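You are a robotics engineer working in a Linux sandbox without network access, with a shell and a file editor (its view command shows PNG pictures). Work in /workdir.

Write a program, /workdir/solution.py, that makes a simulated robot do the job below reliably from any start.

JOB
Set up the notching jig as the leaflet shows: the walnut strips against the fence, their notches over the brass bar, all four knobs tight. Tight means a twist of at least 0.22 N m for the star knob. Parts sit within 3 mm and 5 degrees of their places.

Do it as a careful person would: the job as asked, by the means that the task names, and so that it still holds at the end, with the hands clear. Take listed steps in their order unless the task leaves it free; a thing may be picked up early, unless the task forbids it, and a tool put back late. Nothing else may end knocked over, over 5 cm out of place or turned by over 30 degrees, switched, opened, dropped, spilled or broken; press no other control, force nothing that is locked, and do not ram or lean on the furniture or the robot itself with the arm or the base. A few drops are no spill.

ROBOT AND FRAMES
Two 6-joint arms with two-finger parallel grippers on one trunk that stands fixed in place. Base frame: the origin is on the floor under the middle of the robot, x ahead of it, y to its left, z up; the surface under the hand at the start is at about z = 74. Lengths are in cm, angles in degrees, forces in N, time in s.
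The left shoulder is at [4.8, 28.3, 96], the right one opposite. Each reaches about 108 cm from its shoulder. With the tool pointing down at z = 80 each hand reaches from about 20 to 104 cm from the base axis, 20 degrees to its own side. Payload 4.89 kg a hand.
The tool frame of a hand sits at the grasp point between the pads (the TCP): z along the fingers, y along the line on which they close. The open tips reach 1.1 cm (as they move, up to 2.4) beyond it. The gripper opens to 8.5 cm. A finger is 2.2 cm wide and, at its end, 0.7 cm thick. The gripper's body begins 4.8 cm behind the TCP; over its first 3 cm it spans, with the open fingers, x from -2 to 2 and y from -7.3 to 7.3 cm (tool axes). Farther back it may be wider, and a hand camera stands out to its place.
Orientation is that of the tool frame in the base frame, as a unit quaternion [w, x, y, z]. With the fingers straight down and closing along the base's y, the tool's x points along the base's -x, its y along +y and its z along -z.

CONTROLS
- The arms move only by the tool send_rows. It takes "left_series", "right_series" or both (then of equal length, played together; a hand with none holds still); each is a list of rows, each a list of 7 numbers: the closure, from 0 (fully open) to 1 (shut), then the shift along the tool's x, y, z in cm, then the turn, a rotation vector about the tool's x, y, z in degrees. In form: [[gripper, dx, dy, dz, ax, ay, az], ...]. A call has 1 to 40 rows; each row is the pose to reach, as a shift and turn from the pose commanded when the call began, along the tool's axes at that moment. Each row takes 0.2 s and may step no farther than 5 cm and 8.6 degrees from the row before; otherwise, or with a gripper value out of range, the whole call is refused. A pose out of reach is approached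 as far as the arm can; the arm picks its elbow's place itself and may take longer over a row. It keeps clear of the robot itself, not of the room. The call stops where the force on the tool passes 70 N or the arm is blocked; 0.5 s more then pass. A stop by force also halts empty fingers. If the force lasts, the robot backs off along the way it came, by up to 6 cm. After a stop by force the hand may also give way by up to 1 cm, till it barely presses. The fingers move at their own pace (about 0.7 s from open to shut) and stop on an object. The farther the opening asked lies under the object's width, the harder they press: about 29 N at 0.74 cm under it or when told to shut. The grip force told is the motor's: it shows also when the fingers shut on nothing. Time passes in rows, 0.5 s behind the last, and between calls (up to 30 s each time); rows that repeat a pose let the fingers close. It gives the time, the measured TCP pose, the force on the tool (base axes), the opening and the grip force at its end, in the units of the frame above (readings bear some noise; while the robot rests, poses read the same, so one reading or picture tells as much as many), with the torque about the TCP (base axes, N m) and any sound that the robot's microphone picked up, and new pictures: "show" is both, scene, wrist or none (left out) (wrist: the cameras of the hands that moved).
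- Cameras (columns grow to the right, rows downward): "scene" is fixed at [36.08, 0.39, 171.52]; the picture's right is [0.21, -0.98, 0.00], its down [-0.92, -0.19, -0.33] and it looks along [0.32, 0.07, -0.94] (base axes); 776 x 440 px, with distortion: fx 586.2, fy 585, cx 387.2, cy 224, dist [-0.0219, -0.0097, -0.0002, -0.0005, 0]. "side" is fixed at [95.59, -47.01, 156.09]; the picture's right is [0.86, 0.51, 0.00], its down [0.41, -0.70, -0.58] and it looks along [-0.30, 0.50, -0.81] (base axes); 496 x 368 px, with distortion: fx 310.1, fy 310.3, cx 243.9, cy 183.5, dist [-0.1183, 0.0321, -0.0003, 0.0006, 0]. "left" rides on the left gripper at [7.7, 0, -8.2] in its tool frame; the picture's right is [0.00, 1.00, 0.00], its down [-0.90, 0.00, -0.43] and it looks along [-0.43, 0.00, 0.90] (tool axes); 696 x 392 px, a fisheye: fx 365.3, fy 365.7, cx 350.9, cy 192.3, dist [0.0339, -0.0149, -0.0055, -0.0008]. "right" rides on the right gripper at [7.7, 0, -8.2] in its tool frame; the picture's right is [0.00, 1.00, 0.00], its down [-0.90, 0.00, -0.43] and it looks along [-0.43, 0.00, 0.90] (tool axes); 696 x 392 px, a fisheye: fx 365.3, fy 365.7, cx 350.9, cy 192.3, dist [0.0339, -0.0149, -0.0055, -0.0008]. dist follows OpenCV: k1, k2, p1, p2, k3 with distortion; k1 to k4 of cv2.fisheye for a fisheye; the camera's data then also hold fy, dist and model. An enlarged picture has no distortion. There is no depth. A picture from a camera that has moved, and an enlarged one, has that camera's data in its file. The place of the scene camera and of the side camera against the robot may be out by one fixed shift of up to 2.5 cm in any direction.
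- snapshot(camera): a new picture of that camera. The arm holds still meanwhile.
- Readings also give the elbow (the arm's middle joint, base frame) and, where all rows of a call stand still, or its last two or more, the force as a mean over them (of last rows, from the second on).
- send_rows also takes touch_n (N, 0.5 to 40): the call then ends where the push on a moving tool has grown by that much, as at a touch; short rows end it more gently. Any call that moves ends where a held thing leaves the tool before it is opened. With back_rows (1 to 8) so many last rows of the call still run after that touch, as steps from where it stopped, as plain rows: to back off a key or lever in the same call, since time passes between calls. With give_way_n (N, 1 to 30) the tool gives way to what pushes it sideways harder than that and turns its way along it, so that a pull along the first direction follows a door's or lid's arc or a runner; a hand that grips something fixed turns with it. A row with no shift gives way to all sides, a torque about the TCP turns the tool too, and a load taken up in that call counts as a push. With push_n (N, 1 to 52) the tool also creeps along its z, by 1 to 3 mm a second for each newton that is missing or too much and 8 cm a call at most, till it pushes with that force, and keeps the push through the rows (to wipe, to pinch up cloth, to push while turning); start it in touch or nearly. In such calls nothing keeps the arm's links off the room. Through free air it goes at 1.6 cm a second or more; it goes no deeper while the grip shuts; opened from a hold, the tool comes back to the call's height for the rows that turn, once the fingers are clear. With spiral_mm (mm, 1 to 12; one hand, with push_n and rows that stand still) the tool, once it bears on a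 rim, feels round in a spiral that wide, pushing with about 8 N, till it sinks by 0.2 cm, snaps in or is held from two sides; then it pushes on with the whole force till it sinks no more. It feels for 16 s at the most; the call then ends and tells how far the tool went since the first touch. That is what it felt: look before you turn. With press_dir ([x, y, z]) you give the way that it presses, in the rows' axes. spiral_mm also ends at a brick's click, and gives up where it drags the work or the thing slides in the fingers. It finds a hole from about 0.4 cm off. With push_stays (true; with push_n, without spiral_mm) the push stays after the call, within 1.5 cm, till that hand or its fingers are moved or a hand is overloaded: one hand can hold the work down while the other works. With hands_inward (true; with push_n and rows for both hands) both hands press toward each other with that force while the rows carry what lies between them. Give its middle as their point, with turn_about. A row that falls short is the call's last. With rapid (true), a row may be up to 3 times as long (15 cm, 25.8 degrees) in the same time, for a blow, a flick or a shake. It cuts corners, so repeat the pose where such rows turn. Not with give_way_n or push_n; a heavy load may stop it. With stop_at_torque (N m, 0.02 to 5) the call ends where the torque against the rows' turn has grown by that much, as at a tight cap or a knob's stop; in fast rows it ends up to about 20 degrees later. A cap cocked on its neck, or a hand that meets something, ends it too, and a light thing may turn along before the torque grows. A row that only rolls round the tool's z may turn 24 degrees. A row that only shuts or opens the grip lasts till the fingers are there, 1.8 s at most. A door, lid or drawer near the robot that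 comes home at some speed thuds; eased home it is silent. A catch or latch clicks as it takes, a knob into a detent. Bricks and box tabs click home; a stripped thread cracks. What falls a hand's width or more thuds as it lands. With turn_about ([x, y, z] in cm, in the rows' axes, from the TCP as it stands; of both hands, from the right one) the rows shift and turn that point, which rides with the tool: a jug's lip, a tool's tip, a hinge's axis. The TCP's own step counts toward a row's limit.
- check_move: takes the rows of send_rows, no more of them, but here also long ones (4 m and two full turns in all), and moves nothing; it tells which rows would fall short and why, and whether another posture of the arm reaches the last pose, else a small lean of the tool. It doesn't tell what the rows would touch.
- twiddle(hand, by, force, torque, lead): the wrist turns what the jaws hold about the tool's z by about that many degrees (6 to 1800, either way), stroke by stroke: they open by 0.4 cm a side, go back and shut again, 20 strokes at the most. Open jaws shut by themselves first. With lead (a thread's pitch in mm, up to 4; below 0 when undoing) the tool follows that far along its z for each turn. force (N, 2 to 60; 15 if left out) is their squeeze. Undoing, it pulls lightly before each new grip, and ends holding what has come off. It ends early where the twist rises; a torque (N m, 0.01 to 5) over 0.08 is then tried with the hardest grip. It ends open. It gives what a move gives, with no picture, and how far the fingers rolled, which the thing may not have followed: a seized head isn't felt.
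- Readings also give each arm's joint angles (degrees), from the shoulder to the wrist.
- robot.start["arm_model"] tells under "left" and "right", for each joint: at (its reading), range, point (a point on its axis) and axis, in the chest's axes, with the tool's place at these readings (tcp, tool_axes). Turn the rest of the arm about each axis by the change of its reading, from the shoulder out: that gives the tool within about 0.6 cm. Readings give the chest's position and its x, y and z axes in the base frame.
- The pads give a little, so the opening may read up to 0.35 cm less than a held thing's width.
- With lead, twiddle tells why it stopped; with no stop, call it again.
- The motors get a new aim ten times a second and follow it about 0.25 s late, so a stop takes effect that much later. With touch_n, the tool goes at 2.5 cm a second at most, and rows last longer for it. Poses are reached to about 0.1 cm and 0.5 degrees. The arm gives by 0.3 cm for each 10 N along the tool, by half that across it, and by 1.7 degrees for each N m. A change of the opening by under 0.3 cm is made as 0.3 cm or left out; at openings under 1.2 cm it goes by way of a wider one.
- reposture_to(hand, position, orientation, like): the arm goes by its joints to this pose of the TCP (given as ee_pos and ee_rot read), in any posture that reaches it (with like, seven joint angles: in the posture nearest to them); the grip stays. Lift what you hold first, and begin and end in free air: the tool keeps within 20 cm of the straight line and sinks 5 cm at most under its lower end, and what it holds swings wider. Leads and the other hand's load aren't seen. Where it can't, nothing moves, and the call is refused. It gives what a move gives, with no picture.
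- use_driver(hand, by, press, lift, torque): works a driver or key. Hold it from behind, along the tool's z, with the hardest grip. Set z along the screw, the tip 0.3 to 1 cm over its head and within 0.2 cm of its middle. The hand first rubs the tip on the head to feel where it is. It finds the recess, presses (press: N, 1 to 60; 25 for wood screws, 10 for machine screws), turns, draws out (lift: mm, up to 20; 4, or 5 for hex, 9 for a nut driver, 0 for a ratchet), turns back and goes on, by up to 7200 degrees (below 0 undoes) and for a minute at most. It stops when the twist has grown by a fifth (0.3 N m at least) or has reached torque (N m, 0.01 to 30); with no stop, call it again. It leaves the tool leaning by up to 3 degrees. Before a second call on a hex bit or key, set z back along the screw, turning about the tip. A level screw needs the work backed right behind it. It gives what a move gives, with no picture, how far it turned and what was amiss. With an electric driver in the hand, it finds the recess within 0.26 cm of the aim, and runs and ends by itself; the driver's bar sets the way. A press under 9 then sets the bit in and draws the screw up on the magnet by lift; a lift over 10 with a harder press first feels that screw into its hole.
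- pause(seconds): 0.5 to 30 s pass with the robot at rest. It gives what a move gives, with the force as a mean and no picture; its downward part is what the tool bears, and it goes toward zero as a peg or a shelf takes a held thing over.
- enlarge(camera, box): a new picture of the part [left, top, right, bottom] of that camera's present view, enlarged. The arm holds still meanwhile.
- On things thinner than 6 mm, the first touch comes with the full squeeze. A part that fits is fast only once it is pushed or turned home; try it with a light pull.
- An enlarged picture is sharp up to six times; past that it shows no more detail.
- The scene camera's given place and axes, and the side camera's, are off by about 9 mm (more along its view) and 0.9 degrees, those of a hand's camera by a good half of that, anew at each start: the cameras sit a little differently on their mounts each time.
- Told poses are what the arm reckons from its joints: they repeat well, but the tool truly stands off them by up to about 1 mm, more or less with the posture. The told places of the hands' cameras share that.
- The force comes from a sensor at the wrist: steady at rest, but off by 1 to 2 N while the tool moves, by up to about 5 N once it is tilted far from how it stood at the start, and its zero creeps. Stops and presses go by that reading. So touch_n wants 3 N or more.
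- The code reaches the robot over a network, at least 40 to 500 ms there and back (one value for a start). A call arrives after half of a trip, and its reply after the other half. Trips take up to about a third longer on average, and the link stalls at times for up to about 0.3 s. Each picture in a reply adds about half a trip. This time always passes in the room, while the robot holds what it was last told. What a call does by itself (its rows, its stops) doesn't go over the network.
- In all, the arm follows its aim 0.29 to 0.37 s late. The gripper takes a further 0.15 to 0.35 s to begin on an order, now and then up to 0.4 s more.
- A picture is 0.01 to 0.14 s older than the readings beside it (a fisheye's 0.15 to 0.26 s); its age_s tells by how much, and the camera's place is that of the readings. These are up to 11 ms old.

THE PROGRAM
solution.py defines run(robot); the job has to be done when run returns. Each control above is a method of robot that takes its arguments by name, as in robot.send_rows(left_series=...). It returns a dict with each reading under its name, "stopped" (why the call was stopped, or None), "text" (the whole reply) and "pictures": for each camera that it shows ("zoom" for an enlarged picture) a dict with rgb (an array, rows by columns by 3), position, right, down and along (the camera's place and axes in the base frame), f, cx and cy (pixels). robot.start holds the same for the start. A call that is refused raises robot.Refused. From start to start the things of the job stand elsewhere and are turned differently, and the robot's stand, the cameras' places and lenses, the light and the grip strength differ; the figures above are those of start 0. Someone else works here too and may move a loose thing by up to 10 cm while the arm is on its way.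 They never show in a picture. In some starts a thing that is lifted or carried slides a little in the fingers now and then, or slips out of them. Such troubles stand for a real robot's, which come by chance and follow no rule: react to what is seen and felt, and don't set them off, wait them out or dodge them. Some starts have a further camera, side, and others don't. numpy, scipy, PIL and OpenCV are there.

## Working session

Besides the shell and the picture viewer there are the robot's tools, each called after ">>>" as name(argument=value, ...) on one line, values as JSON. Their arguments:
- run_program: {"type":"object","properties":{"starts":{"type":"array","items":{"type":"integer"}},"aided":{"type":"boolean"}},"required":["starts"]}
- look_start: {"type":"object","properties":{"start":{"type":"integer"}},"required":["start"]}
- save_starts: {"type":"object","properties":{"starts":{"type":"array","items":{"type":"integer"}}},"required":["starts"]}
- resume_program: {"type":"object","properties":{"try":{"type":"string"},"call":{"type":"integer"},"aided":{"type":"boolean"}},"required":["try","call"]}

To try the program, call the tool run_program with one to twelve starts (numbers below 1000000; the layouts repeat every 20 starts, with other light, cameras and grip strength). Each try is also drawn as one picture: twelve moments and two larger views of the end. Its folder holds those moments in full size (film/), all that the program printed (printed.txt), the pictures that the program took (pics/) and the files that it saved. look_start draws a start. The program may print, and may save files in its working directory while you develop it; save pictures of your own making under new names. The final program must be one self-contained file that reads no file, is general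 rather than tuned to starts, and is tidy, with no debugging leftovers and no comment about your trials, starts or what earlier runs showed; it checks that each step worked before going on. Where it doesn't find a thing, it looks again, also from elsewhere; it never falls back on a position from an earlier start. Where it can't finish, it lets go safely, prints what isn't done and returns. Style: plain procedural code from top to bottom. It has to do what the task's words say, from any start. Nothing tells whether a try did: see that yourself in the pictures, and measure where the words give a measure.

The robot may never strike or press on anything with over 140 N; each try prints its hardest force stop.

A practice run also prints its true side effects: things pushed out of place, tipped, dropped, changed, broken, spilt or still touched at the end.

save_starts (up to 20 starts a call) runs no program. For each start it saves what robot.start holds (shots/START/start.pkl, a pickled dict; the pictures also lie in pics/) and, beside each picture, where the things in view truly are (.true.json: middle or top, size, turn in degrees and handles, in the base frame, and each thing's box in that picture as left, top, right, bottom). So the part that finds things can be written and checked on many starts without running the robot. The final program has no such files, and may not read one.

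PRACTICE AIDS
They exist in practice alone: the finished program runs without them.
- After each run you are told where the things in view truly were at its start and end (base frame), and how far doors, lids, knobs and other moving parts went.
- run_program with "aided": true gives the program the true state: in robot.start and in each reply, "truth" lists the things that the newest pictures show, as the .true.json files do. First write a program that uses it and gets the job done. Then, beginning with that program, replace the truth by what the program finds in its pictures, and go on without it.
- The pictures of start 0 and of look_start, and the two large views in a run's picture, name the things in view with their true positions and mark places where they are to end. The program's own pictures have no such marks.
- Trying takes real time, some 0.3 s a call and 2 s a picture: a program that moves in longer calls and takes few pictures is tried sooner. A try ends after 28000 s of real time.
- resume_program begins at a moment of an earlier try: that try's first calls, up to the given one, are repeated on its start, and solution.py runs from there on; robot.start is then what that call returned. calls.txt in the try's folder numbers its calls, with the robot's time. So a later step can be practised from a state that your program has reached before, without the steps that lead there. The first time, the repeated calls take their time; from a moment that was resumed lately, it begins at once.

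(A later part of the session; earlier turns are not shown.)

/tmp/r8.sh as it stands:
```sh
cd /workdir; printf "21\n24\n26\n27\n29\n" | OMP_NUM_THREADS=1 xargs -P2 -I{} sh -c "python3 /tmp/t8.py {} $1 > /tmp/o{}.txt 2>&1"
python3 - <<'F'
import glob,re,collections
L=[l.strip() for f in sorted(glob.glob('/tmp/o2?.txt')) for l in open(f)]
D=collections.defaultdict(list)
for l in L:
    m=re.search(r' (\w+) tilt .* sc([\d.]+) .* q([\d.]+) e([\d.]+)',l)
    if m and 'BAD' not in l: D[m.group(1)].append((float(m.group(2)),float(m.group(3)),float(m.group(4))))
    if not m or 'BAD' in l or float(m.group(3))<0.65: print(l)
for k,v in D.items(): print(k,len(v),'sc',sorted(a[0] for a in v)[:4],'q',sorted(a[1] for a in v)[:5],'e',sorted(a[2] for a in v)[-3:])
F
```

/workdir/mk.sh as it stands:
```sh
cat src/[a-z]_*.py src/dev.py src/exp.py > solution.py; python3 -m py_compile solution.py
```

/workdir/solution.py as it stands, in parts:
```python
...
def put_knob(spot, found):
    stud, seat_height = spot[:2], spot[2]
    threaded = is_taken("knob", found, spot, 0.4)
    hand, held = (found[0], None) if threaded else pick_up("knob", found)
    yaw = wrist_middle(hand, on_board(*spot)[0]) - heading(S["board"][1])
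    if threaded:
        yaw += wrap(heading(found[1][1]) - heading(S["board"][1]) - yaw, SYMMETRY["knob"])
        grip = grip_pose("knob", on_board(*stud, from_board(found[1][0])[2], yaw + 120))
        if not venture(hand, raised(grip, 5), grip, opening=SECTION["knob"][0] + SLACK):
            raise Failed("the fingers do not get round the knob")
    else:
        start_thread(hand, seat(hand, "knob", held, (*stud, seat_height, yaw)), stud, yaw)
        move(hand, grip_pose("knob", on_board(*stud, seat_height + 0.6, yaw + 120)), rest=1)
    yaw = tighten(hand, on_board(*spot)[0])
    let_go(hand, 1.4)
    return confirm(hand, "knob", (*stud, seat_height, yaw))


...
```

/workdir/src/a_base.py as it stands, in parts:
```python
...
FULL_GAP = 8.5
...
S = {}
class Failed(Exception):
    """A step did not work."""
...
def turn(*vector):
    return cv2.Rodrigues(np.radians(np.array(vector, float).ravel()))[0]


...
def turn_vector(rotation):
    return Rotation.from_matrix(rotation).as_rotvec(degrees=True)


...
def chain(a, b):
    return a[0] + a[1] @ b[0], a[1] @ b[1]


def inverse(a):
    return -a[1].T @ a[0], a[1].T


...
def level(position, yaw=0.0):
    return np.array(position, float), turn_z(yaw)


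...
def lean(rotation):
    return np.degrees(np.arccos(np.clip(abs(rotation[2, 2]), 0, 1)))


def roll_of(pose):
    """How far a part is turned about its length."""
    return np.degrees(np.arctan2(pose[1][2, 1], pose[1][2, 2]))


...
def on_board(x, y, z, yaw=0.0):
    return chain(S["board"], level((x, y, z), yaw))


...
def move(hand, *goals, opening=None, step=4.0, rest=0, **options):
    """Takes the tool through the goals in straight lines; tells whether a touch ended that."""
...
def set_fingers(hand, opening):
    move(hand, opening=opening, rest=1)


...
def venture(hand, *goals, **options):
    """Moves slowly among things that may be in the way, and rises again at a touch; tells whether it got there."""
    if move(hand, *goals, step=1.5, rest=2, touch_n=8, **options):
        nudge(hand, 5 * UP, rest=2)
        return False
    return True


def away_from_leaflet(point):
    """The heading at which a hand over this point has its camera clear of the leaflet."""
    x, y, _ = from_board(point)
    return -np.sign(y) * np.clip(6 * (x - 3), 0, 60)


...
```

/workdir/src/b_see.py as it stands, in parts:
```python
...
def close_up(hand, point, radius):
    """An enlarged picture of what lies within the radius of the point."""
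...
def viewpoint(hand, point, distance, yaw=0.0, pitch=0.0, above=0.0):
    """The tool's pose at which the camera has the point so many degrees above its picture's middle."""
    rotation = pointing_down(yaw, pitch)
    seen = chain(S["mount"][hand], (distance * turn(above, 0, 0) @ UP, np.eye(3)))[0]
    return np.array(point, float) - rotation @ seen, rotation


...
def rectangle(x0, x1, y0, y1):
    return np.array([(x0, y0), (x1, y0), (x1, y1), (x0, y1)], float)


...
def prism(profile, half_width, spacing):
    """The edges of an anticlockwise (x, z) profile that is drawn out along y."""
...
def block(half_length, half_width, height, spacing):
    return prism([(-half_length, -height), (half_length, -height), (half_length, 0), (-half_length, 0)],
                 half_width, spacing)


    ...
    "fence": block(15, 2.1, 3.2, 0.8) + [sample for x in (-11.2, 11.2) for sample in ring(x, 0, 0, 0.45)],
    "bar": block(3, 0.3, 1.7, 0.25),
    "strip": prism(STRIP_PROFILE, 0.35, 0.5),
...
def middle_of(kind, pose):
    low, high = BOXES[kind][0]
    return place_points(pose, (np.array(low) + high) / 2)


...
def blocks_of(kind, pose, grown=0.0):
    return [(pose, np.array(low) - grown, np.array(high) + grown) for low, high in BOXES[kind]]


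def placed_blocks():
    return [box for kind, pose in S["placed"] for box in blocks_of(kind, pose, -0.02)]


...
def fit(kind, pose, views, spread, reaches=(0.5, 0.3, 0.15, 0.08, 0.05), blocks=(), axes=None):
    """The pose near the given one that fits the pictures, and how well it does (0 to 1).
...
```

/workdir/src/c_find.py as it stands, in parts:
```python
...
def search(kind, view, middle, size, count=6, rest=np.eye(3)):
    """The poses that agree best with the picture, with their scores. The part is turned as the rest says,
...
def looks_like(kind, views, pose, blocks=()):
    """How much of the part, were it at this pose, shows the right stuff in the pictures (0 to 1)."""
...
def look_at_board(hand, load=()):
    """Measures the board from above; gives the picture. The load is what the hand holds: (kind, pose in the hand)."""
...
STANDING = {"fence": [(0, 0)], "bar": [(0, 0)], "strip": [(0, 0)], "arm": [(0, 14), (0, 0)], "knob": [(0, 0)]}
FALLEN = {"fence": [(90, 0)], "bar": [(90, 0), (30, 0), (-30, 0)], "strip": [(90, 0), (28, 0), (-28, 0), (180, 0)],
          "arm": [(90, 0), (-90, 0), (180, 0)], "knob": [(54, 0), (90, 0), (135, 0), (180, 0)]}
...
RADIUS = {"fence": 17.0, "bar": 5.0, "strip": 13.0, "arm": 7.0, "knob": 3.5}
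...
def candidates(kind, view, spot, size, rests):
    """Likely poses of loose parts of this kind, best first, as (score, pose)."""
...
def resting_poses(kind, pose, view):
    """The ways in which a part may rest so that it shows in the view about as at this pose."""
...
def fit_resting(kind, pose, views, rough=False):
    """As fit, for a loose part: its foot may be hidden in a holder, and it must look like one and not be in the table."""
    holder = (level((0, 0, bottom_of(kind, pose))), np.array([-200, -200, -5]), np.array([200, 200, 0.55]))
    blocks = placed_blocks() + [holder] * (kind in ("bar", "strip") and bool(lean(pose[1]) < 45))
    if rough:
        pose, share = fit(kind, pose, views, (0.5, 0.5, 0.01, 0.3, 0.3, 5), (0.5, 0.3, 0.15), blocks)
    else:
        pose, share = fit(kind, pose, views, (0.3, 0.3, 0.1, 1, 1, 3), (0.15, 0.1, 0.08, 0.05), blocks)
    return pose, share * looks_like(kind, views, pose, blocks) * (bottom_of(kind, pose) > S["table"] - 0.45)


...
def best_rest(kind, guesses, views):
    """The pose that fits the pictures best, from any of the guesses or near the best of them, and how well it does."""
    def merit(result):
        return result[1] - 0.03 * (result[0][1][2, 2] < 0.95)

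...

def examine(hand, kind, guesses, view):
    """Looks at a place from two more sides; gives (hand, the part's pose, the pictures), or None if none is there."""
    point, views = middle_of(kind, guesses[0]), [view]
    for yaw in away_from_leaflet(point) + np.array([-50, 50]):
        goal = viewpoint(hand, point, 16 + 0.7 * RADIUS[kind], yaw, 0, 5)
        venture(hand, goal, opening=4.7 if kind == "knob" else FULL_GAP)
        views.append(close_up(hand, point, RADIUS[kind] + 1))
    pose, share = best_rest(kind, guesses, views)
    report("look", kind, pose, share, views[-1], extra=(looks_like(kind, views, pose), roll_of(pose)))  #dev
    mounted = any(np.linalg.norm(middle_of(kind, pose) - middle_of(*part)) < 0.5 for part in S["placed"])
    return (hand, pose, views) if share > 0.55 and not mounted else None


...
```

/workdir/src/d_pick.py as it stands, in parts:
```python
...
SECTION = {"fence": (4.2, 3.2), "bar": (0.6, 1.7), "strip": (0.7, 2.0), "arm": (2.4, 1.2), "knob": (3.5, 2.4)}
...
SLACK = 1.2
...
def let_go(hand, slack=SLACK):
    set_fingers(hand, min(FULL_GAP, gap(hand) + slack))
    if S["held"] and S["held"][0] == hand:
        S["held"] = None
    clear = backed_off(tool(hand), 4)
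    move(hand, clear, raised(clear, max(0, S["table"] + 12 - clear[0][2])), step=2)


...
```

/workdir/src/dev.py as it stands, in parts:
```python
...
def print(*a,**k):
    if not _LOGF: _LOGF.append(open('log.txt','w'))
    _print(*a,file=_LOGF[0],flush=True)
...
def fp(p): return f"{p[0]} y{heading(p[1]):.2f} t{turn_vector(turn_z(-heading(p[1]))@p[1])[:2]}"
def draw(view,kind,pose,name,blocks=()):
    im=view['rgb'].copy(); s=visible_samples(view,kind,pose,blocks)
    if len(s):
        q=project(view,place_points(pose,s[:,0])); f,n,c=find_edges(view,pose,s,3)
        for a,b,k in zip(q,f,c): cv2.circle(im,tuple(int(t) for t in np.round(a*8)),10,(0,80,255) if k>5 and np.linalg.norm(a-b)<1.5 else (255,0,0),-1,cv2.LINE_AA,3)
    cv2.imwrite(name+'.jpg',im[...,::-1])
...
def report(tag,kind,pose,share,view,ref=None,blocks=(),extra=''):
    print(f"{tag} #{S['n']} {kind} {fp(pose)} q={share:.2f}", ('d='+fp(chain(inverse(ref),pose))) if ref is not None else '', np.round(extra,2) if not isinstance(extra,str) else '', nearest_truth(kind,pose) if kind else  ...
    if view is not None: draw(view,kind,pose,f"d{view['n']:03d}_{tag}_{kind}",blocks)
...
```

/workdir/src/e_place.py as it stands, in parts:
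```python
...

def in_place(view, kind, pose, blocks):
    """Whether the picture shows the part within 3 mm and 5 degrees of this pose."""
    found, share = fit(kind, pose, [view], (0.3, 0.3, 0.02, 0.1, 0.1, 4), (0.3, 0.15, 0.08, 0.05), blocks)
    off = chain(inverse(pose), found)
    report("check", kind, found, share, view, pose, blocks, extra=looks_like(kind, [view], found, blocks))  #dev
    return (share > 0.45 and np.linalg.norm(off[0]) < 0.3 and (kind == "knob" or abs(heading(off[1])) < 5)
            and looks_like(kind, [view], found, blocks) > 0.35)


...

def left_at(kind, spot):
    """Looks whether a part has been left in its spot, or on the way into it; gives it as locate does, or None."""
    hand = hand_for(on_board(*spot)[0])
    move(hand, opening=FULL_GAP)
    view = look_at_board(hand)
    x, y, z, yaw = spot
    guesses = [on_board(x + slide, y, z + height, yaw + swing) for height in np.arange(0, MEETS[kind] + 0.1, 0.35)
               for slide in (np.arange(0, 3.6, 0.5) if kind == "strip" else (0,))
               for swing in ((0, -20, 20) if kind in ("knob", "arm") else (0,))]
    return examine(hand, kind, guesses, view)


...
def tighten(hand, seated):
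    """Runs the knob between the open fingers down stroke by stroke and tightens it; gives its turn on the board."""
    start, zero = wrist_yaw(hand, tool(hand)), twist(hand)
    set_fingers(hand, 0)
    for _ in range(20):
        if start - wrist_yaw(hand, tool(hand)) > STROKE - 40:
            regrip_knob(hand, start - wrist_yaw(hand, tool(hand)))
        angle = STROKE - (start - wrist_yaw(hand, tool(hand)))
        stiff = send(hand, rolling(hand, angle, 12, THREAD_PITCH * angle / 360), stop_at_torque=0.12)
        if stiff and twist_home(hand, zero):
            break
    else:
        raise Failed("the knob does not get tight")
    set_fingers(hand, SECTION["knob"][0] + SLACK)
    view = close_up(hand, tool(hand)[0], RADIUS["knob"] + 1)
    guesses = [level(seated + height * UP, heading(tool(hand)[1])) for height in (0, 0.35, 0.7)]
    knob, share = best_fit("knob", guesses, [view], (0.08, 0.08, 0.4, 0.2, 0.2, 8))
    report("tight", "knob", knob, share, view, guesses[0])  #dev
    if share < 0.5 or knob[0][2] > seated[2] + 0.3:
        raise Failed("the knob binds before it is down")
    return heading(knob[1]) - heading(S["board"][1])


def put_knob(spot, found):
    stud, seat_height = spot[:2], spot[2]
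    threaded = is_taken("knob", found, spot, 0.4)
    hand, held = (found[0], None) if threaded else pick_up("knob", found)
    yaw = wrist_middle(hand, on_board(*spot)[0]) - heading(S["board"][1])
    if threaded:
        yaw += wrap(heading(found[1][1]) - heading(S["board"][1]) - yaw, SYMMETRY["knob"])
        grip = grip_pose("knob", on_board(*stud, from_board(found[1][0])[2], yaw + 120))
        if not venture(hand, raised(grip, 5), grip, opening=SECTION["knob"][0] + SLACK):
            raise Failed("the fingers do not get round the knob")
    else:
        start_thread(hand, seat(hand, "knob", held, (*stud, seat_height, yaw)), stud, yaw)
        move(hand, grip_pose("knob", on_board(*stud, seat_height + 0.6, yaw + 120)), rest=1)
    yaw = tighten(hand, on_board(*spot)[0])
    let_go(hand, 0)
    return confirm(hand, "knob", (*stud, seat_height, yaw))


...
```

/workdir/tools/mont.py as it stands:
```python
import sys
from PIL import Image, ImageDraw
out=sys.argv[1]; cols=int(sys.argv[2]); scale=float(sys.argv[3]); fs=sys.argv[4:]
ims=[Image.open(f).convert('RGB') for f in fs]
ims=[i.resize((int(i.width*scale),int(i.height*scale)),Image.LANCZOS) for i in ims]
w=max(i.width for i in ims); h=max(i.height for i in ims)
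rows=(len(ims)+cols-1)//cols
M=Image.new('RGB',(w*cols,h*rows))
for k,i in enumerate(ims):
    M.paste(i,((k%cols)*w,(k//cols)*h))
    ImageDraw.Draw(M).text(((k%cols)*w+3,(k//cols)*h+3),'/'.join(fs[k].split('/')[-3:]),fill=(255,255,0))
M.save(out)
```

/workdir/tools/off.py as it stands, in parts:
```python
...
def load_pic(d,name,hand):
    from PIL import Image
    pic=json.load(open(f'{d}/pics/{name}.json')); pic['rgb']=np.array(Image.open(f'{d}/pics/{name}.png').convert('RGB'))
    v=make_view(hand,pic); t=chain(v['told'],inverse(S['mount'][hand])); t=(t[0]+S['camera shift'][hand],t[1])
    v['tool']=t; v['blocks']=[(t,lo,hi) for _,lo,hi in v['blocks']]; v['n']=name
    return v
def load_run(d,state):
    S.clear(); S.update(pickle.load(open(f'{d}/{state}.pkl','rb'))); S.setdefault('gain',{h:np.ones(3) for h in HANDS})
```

```bash
cd /workdir; python3 - <<'F'
p='src/e_place.py'; s=open(p).read()
s=s.replace('''        raise Failed("the knob does not get tight")
    set_fingers(hand, SECTION["knob"][0] + SLACK)
''','''        raise Failed("the knob does not get tight")
''').replace("let_go(hand, 0)\n","let_go(hand, 1.4)\n")
open(p,'w').write(s)
F
cat > /tmp/c3.py <<'F'
exec(open('/workdir/tools/off.py').read())
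for s,names in ((145,('203_left','206_zoom','208_zoom')),(45,('202_left','204_zoom','206_zoom'))):
    d=f'runs/025_start{s}'; load_run(d,'state3')
    views=[load_pic(d,n,'left') for n in names]
    true=level((52.3,23.6,75.7),84)
    for roll in (0,15,27,-15):
        g=(true[0],true[1]@turn(roll,0,0))
        p,q=fit_resting('bar',g,views)
        p2,q2=fit('bar',g,views,(0.3,0.3,0.1,1,1,3),(0.15,0.1,0.08,0.05))
        print(s,roll,fp(p),round(q,2),'| no holder',fp(p2),round(q2,2))
        if roll==0:
            for i,v in enumerate(views): draw(v,'bar',p2,f'/tmp/c{s}_{i}')
F
python3 /tmp/c3.py; python3 tools/mont.py /tmp/m.png 3 0.8 /tmp/c145_?.jpg
```

```text
145 0 [52.17 23.58 75.78] y83.51 t[-0.03  0.51] 0.69 | no holder [52.21 23.63 75.68] y83.59 t[-2.5   0.08] 0.83
145 15 [52.28 23.6  75.61] y84.23 t[16.62 -0.86] 0.88 | no holder [52.31 23.6  75.57] y83.85 t[15.13 -0.8 ] 0.63
145 27 [52.26 23.57 75.67] y83.61 t[25.89 -0.08] 0.87 | no holder [52.26 23.57 75.67] y83.61 t[26.16 -0.09] 0.69
145 -15 [52.28 23.63 75.6 ] y85.29 t[-14.79  -0.36] 0.69 | no holder [52.33 23.61 75.7 ] y83.59 t[-15.39   0.43] 0.47
45 0 [52.19 23.62 75.76] y83.61 t[-0.29  0.26] 0.7 | no holder [52.22 23.66 75.63] y83.73 t[-2.33 -0.36] 0.82
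45 15 [52.21 23.6  75.8 ] y83.69 t[15.81  0.08] 0.74 | no holder [52.24 23.61 75.72] y84.38 t[15.71 -0.62] 0.67
45 27 [52.26 23.61 75.71] y83.63 t[26.25 -0.09] 0.84 | no holder [52.25 23.6  75.72] y83.51 t[25.85  0.11] 0.66
45 -15 [52.29 23.68 75.59] y85.31 t[-14.72  -0.42] 0.57 | no holder [52.27 23.65 75.65] y85.50 t[-14.32  -0.32] 0.43
```

View /tmp/m.png

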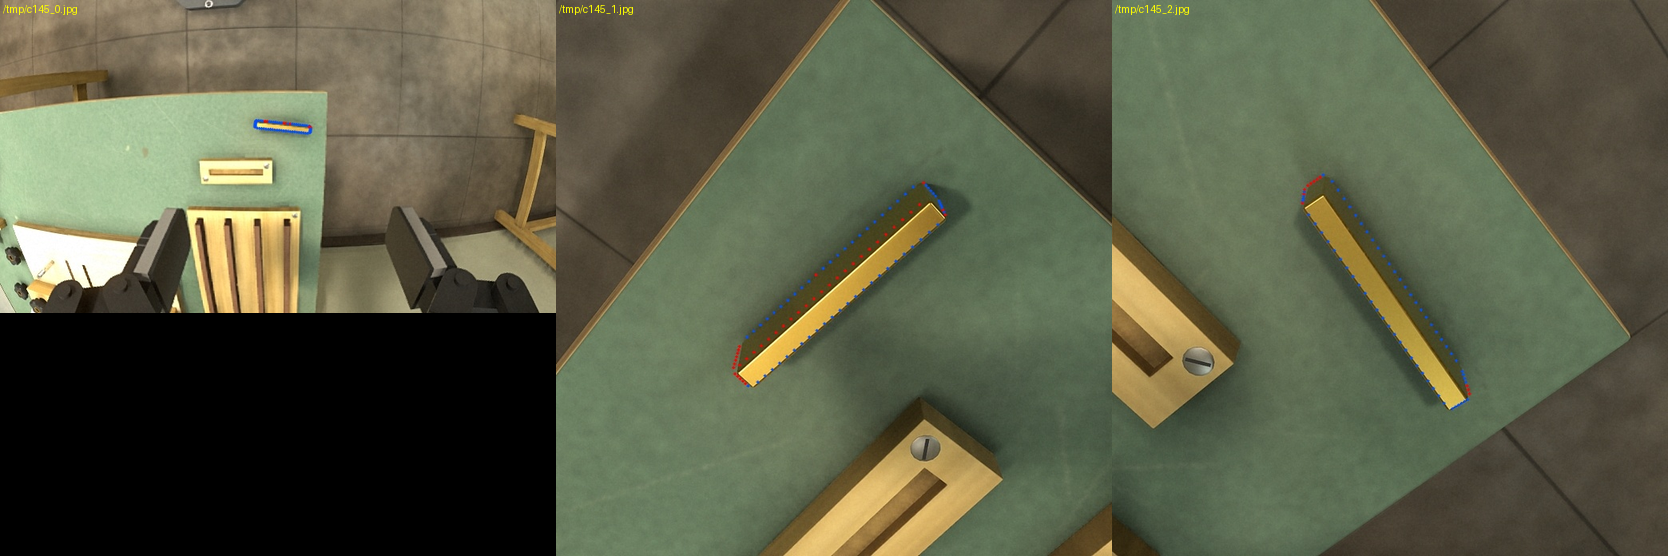

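```bash
cd /workdir; cat >> tools/off.py <<'F'
import re,os
def pic_map(d):
    calls=[int(l.split()[0]) for l in open(d+'/calls.txt') if l.split()[-1] in('snapshot','enlarge')]
    files=[os.path.basename(f)[:-4] for f in sorted(glob.glob(d+'/pics/*.png')) if '/000_' not in f]
    return dict(zip(calls,files))
def logged(d,tag,kinds):
    """yields (kind, n, hand, true position, found heading, views) for lines of this tag"""
    pm=pic_map(d); step=0; hand=None
    for l in open(d+'/log.txt'):
        m=re.match(r'STEP (\d+)',l)
        if m: step=int(m.group(1))
        m=re.match(r'  #\d+ \S+ send (.)',l)
        if m: hand={'l':'left','r':'right'}[m.group(1)]
        m=re.match(tag+r' #(\d+) (\w+) \[([^\]]*)\] y(\S+) t\[([^\]]*)\].*ERR\[([^\]]*)\]',l)
        if m and m.group(2) in kinds:
            n=int(m.group(1)); load_run(d,f'state{step}')
            p=np.array(m.group(3).split(),float); e=np.array(m.group(6).split(),float)
            ns=[k for k in pm if k<=n][-(3 if tag=='look' else 1):]
            if n not in pm: continue
            yield m.group(2),n,hand,p-e,float(m.group(4)),[load_pic(d,pm[k],hand) for k in ns],l
F
cat > /tmp/c4.py <<'F'
exec(open('/workdir/tools/off.py').read())
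kind=sys.argv[1]
if len(sys.argv)>2: exec(sys.argv[2])
out=[]
for d in sorted(glob.glob('runs/025_*')+glob.glob('runs/021_start4')+glob.glob('runs/020_*')):
    for k,n,hand,p,yaw,views,l in logged(d,'look',[kind]):
        if np.linalg.norm(np.array(re.search(r'ERR\[([^\]]*)\]',l).group(1).split(),float))>1.5: continue
        opts=candidates(kind,views[0],p,13,STANDING[kind]+FALLEN[kind])
        close=[o for o in opts if np.linalg.norm((middle_of(kind,o[1])-p)[:2])<2.0]
        if not close: out.append(f'{d[5:]} none'); continue
        pose,q=best_rest(kind,[g for _,o in close[:5] for g in resting_poses(kind,o,views[0])],views)
        alt=max(fit_resting(kind,(pose[0],pose[1]@turn(r,0,0)),views)[1] for r in (-27,-15,15,27))
        e=pose[0]-p
        out.append(f"{d[7]}_{d[14:]}:q{q:.2f}/{alt:.2f},r{roll_of(pose):.0f},e{np.linalg.norm(e[:2]):.2f},z{e[2]:.2f}")
print(*out,sep='  ')
F
python3 - <<'F'
p='/workdir/src/c_find.py'; s=open(p).read()
s=s.replace('''    blocks = placed_blocks() + [holder] * (kind in ("bar", "strip") and bool(lean(pose[1]) < 45))''','''    sunk = kind in ("bar", "strip") and lean(pose[1]) < 45 and holder[0][0][2] > S["table"] + 0.3
    blocks = placed_blocks() + [holder] * bool(sunk)''')
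open(p,'w').write(s)
F
export OMP_NUM_THREADS=1; (python3 /tmp/c4.py bar > /tmp/a1.txt 2>&1 &  python3 /tmp/c4.py bar "SHAPES['bar']=np.array(prism([(-2.98,-1.68),(2.98,-1.68),(2.98,-0.025),(-2.98,-0.025)],0.275,0.25),float)" > /tmp/a2.txt 2>&1; wait); cat /tmp/a1.txt; echo; cat /tmp/a2.txt
```

```text
020_start4 none  020_start41 none  020_start42 none  020_start43 none  020_start43 none  020_start45 none  020_start48 none  020_start6 none  020_start64 none  020_start66 none  020_start7 none  020_start9 none  1_4:q0.60/0.62,r1,e0.11,z0.05  5_102:q0.62/0.58,r1,e0.02,z0.07  5_124:q0.59/0.52,r1,e0.18,z0.14  5_145:q0.82/0.72,r-3,e0.10,z0.04  5_40:q0.71/0.80,r-1,e0.12,z0.03  5_43:q0.88/0.81,r0,e0.07,z-0.39  5_45:q0.81/0.70,r-2,e0.09,z-0.02  5_45:q0.75/0.79,r92,e0.84,z-1.00  5_45:q0.88/0.74,r1,e0.05,z-0.11

020_start4 none  020_start41 none  020_start42 none  020_start43 none  020_start43 none  020_start45 none  020_start48 none  020_start6 none  020_start64 none  020_start66 none  020_start7 none  020_start9 none  1_4:q0.78/0.66,r-0,e0.06,z-0.02  5_102:q0.81/0.58,r0,e0.02,z0.02  5_124:q0.80/0.63,r-0,e0.13,z0.06  5_145:q0.89/0.75,r-0,e0.06,z0.02  5_40:q0.78/0.80,r-1,e0.12,z0.06  5_43:q0.91/0.95,r1,e0.03,z-0.02  5_45:q0.85/0.71,r-0,e0.11,z0.00  5_45:q0.93/0.90,r90,e0.88,z-0.94  5_45:q0.84/0.80,r1,e0.01,z0.05
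```

```bash
cd /workdir; python3 - <<'F'
p='/workdir/src/b_see.py'; s=open(p).read()
s=s.replace('''    "bar": block(3, 0.3, 1.7, 0.25),''','''    "bar": prism(rectangle(-2.98, 2.98, -1.68, -0.025), 0.275, 0.25),''')
open(p,'w').write(s)
p='/workdir/src/c_find.py'; s=open(p).read()
s=s.replace("lean(pose[1]) < 45 and holder","lean(pose[1]) < 12 and holder").replace("return result[1] - 0.03 * (result[0][1][2, 2] < 0.95)","return result[1] - 0.06 * (result[0][1][2, 2] < 0.98 - 0.03 * (kind == \"arm\"))")
s=s.replace("return result[1] - 0.06 * (result[0][1][2, 2] < 0.98 - 0.03 * (kind == \"arm\"))","return result[1] - 0.06 * (abs(roll_of(result[0])) > 10)")
open(p,'w').write(s)
F
time sh /tmp/r8.sh bar,strip; grep -h -E 'tilt ([4-9]|[1-9][0-9]+)/' /tmp/o2?.txt
```

```text
26 7 strip tilt 90/0 z75.5 sc0.71 rank2 q0.91 e1.44 L0.98 t2+2 BAD
26 13 strip tilt 90/1 z75.5 sc0.73 rank0 q0.89 e1.52 L0.98 t3+2 BAD
26 16 strip tilt 90/4 z75.5 sc0.49 rank4 q0.60 e0.86 L0.94 t2+2 BAD
27 6 strip tilt 1/28 z76.0 sc0.41 rank12 q0.36 e0.76 L0.68 t3+1 BAD
27 10 strip tilt 0/2 z76.2 sc0.38 rank8 q0.96 e2.21 L0.99 t2+1 BAD
29 13 strip tilt 28/90 z75.7 sc0.68 rank0 q0.91 e1.93 L0.99 t2+1 BAD
bar 10 sc [0.4, 0.51, 0.55, 0.59] q [0.8, 0.8, 0.82, 0.82, 0.86] e [0.13, 0.15, 0.24]
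strip 41 sc [0.33, 0.34, 0.37, 0.38] q [0.75, 0.77, 0.78, 0.79, 0.79] e [0.15, 0.15, 0.15]
21 4 bar tilt 90/90 z74.3 sc0.84 rank0 q0.93 e0.24 L0.99 t1+1 
21 10 strip tilt 90/90 z75.5 sc0.51 rank4 q0.90 e0.07 L0.99 t2+2 
24 4 bar tilt 90/88 z74.3 sc0.85 rank0 q0.89 e0.06 L0.99 t1+1 
26 4 bar tilt 90/92 z74.3 sc0.73 rank0 q0.95 e0.08 L0.95 t1+1 
26 7 strip tilt 90/0 z75.5 sc0.71 rank2 q0.91 e1.44 L0.98 t2+2 BAD
26 13 strip tilt 90/1 z75.5 sc0.73 rank0 q0.89 e1.52 L0.98 t3+2 BAD
26 16 strip tilt 90/4 z75.5 sc0.49 rank4 q0.60 e0.86 L0.94 t2+2 BAD
27 4 bar tilt 90/87 z74.3 sc0.77 rank0 q0.89 e0.08 L0.99 t1+1 
27 15 strip tilt 28/28 z75.7 sc0.70 rank0 q0.77 e0.05 L0.97 t2+1 
29 4 bar tilt 90/93 z74.3 sc0.86 rank0 q0.80 e0.15 L0.96 t1+1 
29 9 strip tilt 90/90 z75.5 sc0.51 rank5 q0.88 e0.10 L0.98 t2+1 
29 12 strip tilt 90/90 z75.5 sc0.67 rank0 q0.89 e0.09 L0.95 t2+1 
29 13 strip tilt 28/90 z75.7 sc0.68 rank0 q0.91 e1.93 L0.99 t2+1 BAD
29 14 strip tilt 90/91 z75.5 sc0.64 rank0 q0.84 e0.07 L0.99 t2+1 
real	1m46.393s
user	3m16.670s
sys	0m2.663s
```

```bash
cd /workdir; cp src/c_find.py /tmp/c_new.py; sed -i 's/lean(pose\[1\]) < 12 and holder\[0\]\[0\]\[2\] > S\["table"\] + 0.3/lean(pose[1]) < 45/; s/0.06 \* (abs(roll_of/0.03 * (abs(roll_of/' src/c_find.py; sh /tmp/r8.sh strip; cp /tmp/c_new.py src/c_find.py; cat /tmp/v8.py | head -20
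```

```text
26 7 strip tilt 90/0 z75.5 sc0.71 rank2 q0.91 e1.44 L0.98 t2+1 BAD
26 13 strip tilt 90/1 z75.5 sc0.73 rank0 q0.89 e1.52 L0.98 t2+1 BAD
26 16 strip tilt 90/1 z75.5 sc0.49 rank4 q0.70 e0.89 L1.00 t2+1 BAD
27 6 strip tilt 1/27 z76.0 sc0.41 rank12 q0.45 e1.59 L0.66 t2+1 BAD
29 13 strip tilt 28/90 z75.7 sc0.68 rank0 q0.91 e1.93 L0.99 t2+1 BAD
strip 42 sc [0.33, 0.34, 0.37, 0.38] q [0.75, 0.78, 0.79, 0.79, 0.79] e [0.15, 0.15, 0.15]
exec(open('/workdir/tools/off.py').read())
fs=[]
for a in sys.argv[1:]:
    s,n=map(int,a.split('#')); kind,hand,near,t,views=load_cases(s)[n]
    pose=pickle.load(open(f'/tmp/pose_{s}_{n}.pkl','rb'))
    for k in (1,2):
        draw(views[k],kind,pose,f'/tmp/v_{s}_{n}_{k}'); fs.append(f'/tmp/v_{s}_{n}_{k}.jpg')
os.system('python3 tools/mont.py /tmp/m.png 4 0.55 '+' '.join(fs))
```

```bash
cd /workdir; python3 - <<'F'
p='src/c_find.py'; s=open(p).read()
a=s.index('def examine'); b=s.index('    pose, share = best_rest(kind, guesses, views)')
s=s[:a]+'''def side_views(hand, kind, point):
    """Close pictures of a part at this point, from two sides."""
    views = []
    for yaw in away_from_leaflet(point) + np.array([-50, 50]):
        goal = viewpoint(hand, point, 16 + 0.7 * RADIUS[kind], yaw, 0, 5)
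        venture(hand, goal, opening=4.7 if kind == "knob" else FULL_GAP)
        views.append(close_up(hand, point, RADIUS[kind] + 1))
    return views


def examine(hand, kind, guesses, view):
    """Looks at a place from two more sides; gives (hand, the part's pose, the pictures), or None if none is there."""
    views = [view] + side_views(hand, kind, middle_of(kind, guesses[0]))
'''+s[b:]
open(p,'w').write(s)
p='src/b_see.py'; s=open(p).read()
s=s.replace('''    return [box for kind, pose in S["placed"] for box in blocks_of(kind, pose, -0.02)]''','''    return [box for kind, pose in [("board", S["board"])] + S["placed"] for box in blocks_of(kind, pose, -0.02)]''')
open(p,'w').write(s)
p='src/e_place.py'; s=open(p).read()
a=s.index('def in_place'); b=s.index('def left_at')
s=s[:a]+'''def in_place(views, kind, pose, blocks):
    """Whether the pictures show the part within 3 mm and 5 degrees of this pose."""
    found, share = fit(kind, pose, views, (0.3, 0.3, 0.2, 0.5, 0.5, 4), (0.3, 0.15, 0.08, 0.05), blocks)
    shift, rotation = chain(inverse(pose), found)
    report("check", kind, found, share, views[-1], pose, blocks, extra=looks_like(kind, views, found, blocks))  #dev
    askew = lean(rotation) if kind == "knob" else np.linalg.norm(turn_vector(rotation))
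    return share > 0.6 and np.linalg.norm(shift) < 0.3 and askew < 5 and looks_like(kind, views, found, blocks) > 0.35


def confirm(hand, kind, spot):
    """Looks whether the part sits at its spot, and if so notes it as placed."""
    S["placed"].append((kind, on_board(*spot)))
    try:
        move(hand, opening=FULL_GAP)
        views = [look_at_board(hand)] + side_views(hand, kind, on_board(*spot)[0])
    finally:
        S["placed"].pop()
    if not in_place(views, kind, on_board(*spot), placed_blocks()):
        return False
    S["placed"].append((kind, on_board(*spot)))
    return True


'''+s[b:]
open(p,'w').write(s)
F
cat > tools/stat.py <<'F'
import sys,re,glob,collections,numpy as np
Q=collections.defaultdict(list); low=collections.defaultdict(list); odd=[]; D=collections.defaultdict(list); TW=[]
for f in sorted(sum((glob.glob(f'/workdir/runs/{r}_start*/log.txt') for r in sys.argv[1:]),[])):
    s=f.split('_start')[1].split('/')[0]; seq=[]; prev=''; n2=0
    for l in open(f):
        m=re.match(r'(look|held|check|tight|hover|board|calibrated|still) #(\d+) (\w+) .* q=([\d.]+)',l)
        if m:
            tag,n,k,q=m.groups(); q=float(q)
            e=re.search(r'ERR\[([^\]]*)\]',l); err=np.array(e.group(1).split(),float) if e else np.zeros(3)
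            if tag in('look','still'):
                if np.linalg.norm(err[:2])>1.5: tag='FALSE'+tag
                elif tag=='look' and (abs(err[2])>0.3 or np.linalg.norm(err[:2])>0.3 or abs(float(re.search(r't\[ *(\S+)',l).group(1)))>5): odd.append(f'{s}#{n} look {k} err{err} q{q} '+re.search(r't\[[^\]]*\]',l).group(0))
            d=re.search(r'd=\[([^\]]*)\] y(\S+) t\[([^\]]*)\]',l)
            if d: a=np.array(d.group(1).split(),float); t=np.array(d.group(3).split(),float)
            if tag=='held':
                if np.abs(a).max()>0.3 or np.abs(t).max()>2.5 or np.abs(err).max()>0.3: odd.append(f'{s}#{n} held {k} d{a} t{t} q{q} err{err}')
                seq=[]; low[k].append(seq)
            if tag=='check': D[k].append((np.linalg.norm(a),np.linalg.norm(t),abs(float(d.group(2)))))
            if tag=='tight': TW.append((n2,float(re.search(r'T\[\S+, \S+, (\S+)\]',prev).group(1))))
            Q[tag,k].append((q,s,n))
        if l.startswith('  #'):
            prev=l; n2=0 if 'stop_at_torque' in l else n2+1
        m=re.match(r'lowered #\d+ +\[([^\]]*)\]',l)
        if m: seq.append(round(float(m.group(1).split()[2]),1))
        if l.startswith(('Trouble','The ','FAILED','ABORT','Trace')): odd.append(s+' '+l.strip()[:150])
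        if re.search('crack|thud|out of reach|own body|itself',l): odd.append(s+' '+l[:18]+l[l.find(' g'):].strip()[:170])
for k,v in sorted(Q.items()):
    v.sort(reverse=k[0].startswith('FALSE')); print(*k,len(v),' '.join(f'{q:.2f}@{s}#{n}' for q,s,n in v[:2]),'med',np.median([a[0] for a in v]).round(2))
print('check max',{k:np.max(v,0).round(2).tolist() for k,v in D.items()})
if TW: print('twist steps',np.percentile([a for a,b in TW],[0,50,100]),'T',np.percentile([b for a,b in TW],[0,50,100]))
for k,v in low.items(): print(k,len(v),[x for x in v if len(x)!=1][:14])
print('\n'.join(odd))
F
sh mk.sh
```

```text
(no output)
```

>>> run_program(starts=[145,126,7,128], aided=true)

```text
start 145: the program ran to its end; ended at 1308 s after 511 calls; force stops 0; side effects: none; picture: runs/027_start145/film.png
truly, at the start (base frame, cm): notching board middle [75.5, -7.2, 77.3], turned -90.0 degrees; pine fence middle [57.4, -7.2, 75.6], turned 83.0 degrees; brass index bar middle [52.3, 23.6, 74.8], turned -6.0 degrees; walnut strip middle [74.5, 24.2, 75.7], turned 0.0 degrees; walnut strip middle [74.5, 20.6, 75.7], turned 0.0 degrees; walnut strip middle [74.5, 17.0, 75.7], turned 0.0 degrees; walnut strip middle [74.5, 13.4, 75.7], turned 0.0 degrees; hold-down arm middle [68.9, -32.9, 75.6], turned -90.0 degrees; hold-down arm middle [58.4, -28.8, 74.8], turned 40.0 degrees; star knob middle [75.0, -27.5, 75.2], turned -106.0 degrees; star knob middle [75.5, -39.0, 75.2], turned 144.0 degrees; star knob middle [84.6, -30.9, 75.2], turned 113.0 degrees; star knob middle [81.7, -37.1, 75.2], turned -88.0 degrees
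truly, at the end (base frame, cm): notching board middle [75.4, -7.3, 77.3], turned -90.0 degrees; pine fence middle [81.0, -7.2, 77.6], turned 90.0 degrees; brass index bar middle [75.8, -7.2, 76.0], turned -90.0 degrees; walnut strip middle [76.5, -7.2, 77.0], turned -90.0 degrees; walnut strip middle [78.6, -7.3, 77.0], turned -90.0 degrees; walnut strip middle [77.9, -7.2, 77.0], turned -90.0 degrees; walnut strip middle [77.2, -7.2, 77.0], turned -90.0 degrees; hold-down arm middle [73.9, -14.4, 77.6], turned -90.0 degrees; hold-down arm middle [74.0, -0.1, 77.6], turned -90.0 degrees; star knob middle [73.4, -0.1, 80.4], turned -85.0 degrees; star knob middle [81.1, 3.9, 80.4], turned 164.0 degrees; star knob middle [73.4, -14.5, 80.4], turned 77.0 degrees; star knob middle [81.0, -18.5, 80.4], turned -89.0 degrees; corner peg middle [66.7, -63.0, 76.2], turned -90.0 degrees; corner peg middle [71.2, -63.0, 76.2], turned -90.0 degrees; corner peg middle [75.7, -63.0, 76.2], turned -90.0 degrees
DONE troubles 0

start 126: the program ran to its end; ended at 1412 s after 516 calls; force stops 0; side effects: notch strip3 is still touched; picture: runs/027_start126/film.png
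truly, at the start (base frame, cm): notching board middle [70.5, -7.2, 77.3], turned -90.0 degrees; pine fence middle [55.7, -14.7, 75.6], turned 91.0 degrees; brass index bar middle [48.2, 18.3, 74.8], turned -63.0 degrees; walnut strip middle [69.5, 24.2, 75.7], turned 0.0 degrees; walnut strip middle [69.5, 20.6, 75.7], turned 0.0 degrees; walnut strip middle [69.5, 17.0, 75.7], turned 0.0 degrees; walnut strip middle [69.5, 13.4, 75.7], turned 0.0 degrees; hold-down arm middle [48.9, -12.9, 74.8], turned -160.0 degrees; hold-down arm middle [73.4, -28.8, 74.8], turned -9.0 degrees; star knob middle [66.4, -31.3, 75.2], turned 64.0 degrees; star knob middle [69.8, -39.4, 75.2], turned -83.0 degrees; star knob middle [82.0, -31.2, 75.2], turned 89.0 degrees; star knob middle [90.3, -40.5, 75.2], turned -177.0 degrees; corner peg middle [61.7, -63.0, 76.2], turned -90.0 degrees; corner peg middle [66.2, -63.0, 76.2], turned -90.0 degrees
truly, at the end (base frame, cm): notching board middle [70.5, -7.3, 77.3], turned -90.0 degrees; pine fence middle [76.1, -7.3, 77.6], turned 90.0 degrees; brass index bar middle [70.9, -7.3, 76.0], turned -90.0 degrees; walnut strip middle [69.3, -7.3, 77.0], turned -90.0 degrees; walnut strip middle [73.6, -7.3, 77.0], turned -90.0 degrees; walnut strip middle [69.5, 17.0, 75.7], turned 0.0 degrees; walnut strip middle [70.3, -7.5, 79.4], turned -90.0 degrees; hold-down arm middle [48.9, -12.9, 74.8], turned -160.0 degrees; hold-down arm middle [73.4, -28.8, 74.8], turned -9.0 degrees; star knob middle [66.4, -31.3, 75.2], turned 64.0 degrees; star knob middle [76.1, 3.9, 80.4], turned -15.0 degrees; star knob middle [76.0, -18.5, 80.4], turned 28.0 degrees; star knob middle [90.3, -40.5, 75.2], turned -177.0 degrees; leaflet middle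 [94.8, -2.8, 87.3], turned -91.0 degrees; corner peg middle [61.7, -63.0, 76.2], turned -90.0 degrees; corner peg middle [66.2, -63.0, 76.2], turned -90.0 degrees
FAILED at 5 six attempts came to nothing

start 7: the program ran to its end; ended at 1212 s after 504 calls; force stops 0; side effects: none; picture: runs/027_start7/film.png
truly, at the start (base frame, cm): notching board middle [65.5, -2.2, 77.3], turned -90.0 degrees; pine fence middle [48.2, -1.6, 75.6], turned -81.0 degrees; brass index bar middle [47.5, 23.3, 75.5], turned 0.0 degrees; walnut strip middle [64.5, 29.2, 75.7], turned 0.0 degrees; walnut strip middle [64.5, 25.6, 75.7], turned 0.0 degrees; walnut strip middle [64.5, 22.0, 75.7], turned 0.0 degrees; walnut strip middle [64.5, 18.4, 75.7], turned 0.0 degrees; hold-down arm middle [46.0, -35.3, 74.8], turned -2.0 degrees; hold-down arm middle [52.8, -24.2, 74.8], turned -114.0 degrees; star knob middle [65.1, -22.4, 75.2], turned 156.0 degrees; star knob middle [63.2, -31.6, 75.2], turned -115.0 degrees; star knob middle [70.0, -29.9, 75.2], turned -135.0 degrees; star knob middle [80.1, -32.7, 75.2], turned 119.0 degrees; leaflet middle [88.6, 3.4, 87.3], turned -86.0 degrees; corner peg middle [56.7, -58.0, 76.2], turned -90.0 degrees
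truly, at the end (base frame, cm): notching board middle [65.5, -2.2, 77.3], turned -90.0 degrees; pine fence middle [71.1, -2.2, 77.6], turned -90.0 degrees; brass index bar middle [65.9, -2.2, 76.0], turned 90.0 degrees; walnut strip middle [66.5, -2.2, 77.0], turned -90.0 degrees; walnut strip middle [67.2, -2.2, 77.0], turned -90.0 degrees; walnut strip middle [68.6, -2.2, 77.0], turned -90.0 degrees; walnut strip middle [67.9, -2.2, 77.0], turned -90.0 degrees; hold-down arm middle [64.0, -9.4, 77.6], turned -90.0 degrees; hold-down arm middle [64.0, 5.1, 77.6], turned -90.0 degrees; star knob middle [71.0, -13.4, 80.4], turned 154.0 degrees; star knob middle [63.4, -9.4, 80.4], turned -94.0 degrees; star knob middle [71.1, 9.0, 80.4], turned -128.0 degrees; star knob middle [63.5, 5.0, 80.4], turned 102.0 degrees; corner peg middle [56.7, -58.0, 76.2], turned -90.0 degrees; corner peg middle [61.2, -58.0, 76.2], turned -90.0 degrees; corner peg middle [65.7, -58.0, 76.2], turned -90.0 degrees
DONE troubles 0

start 128: the program ran to its end; ended at 2157 s after 726 calls; force stops 0; side effects: none; picture: runs/027_start128/film.png
truly, at the start (base frame, cm): notching board middle [75.5, -7.2, 77.3], turned -90.0 degrees; pine fence middle [58.8, -12.3, 75.6], turned -87.0 degrees; brass index bar middle [53.5, 15.7, 74.8], turned -42.0 degrees; walnut strip middle [74.5, 24.2, 75.7], turned 0.0 degrees; walnut strip middle [74.5, 20.6, 75.7], turned 0.0 degrees; walnut strip middle [74.5, 17.0, 75.7], turned 0.0 degrees; walnut strip middle [74.5, 13.4, 75.7], turned 0.0 degrees; hold-down arm middle [54.7, -31.0, 74.8], turned 90.0 degrees; hold-down arm middle [67.9, -38.5, 75.6], turned 91.0 degrees; star knob middle [78.2, -29.7, 75.2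], turned -111.0 degrees; star knob middle [76.8, -37.0, 75.2], turned -172.0 degrees; star knob middle [91.4, -30.1, 75.2], turned 18.0 degrees; star knob middle [96.0, -40.1, 75.2], turned 67.0 degrees
truly, at the end (base frame, cm): notching board middle [76.2, -7.3, 77.3], turned -89.0 degrees; pine fence middle [81.8, -7.1, 77.6], turned -89.0 degrees; brass index bar middle [76.6, -7.3, 76.0], turned -89.0 degrees; walnut strip middle [77.2, -7.3, 77.0], turned -89.0 degrees; walnut strip middle [79.3, -7.3, 77.0], turned -89.0 degrees; walnut strip middle [77.9, -7.3, 77.0], turned -89.0 degrees; walnut strip middle [78.6, -7.3, 77.0], turned -89.0 degrees; hold-down arm middle [74.5, -0.1, 77.6], turned -89.0 degrees; hold-down arm middle [74.8, -14.5, 77.6], turned -88.0 degrees; star knob middle [74.0, -0.2, 80.4], turned -82.0 degrees; star knob middle [81.5, 4.0, 80.4], turned -134.0 degrees; star knob middle [82.0, -18.4, 80.4], turned -31.0 degrees; star knob middle [74.3, -14.6, 80.4], turned -41.0 degrees; corner peg middle [66.7, -63.0, 76.2], turned -90.0 degrees; corner peg middle [71.2, -63.0, 76.2], turned -90.0 degrees; corner peg middle [75.7, -63.0, 76.2], turned -90.0 degrees
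DONE troubles 5
```

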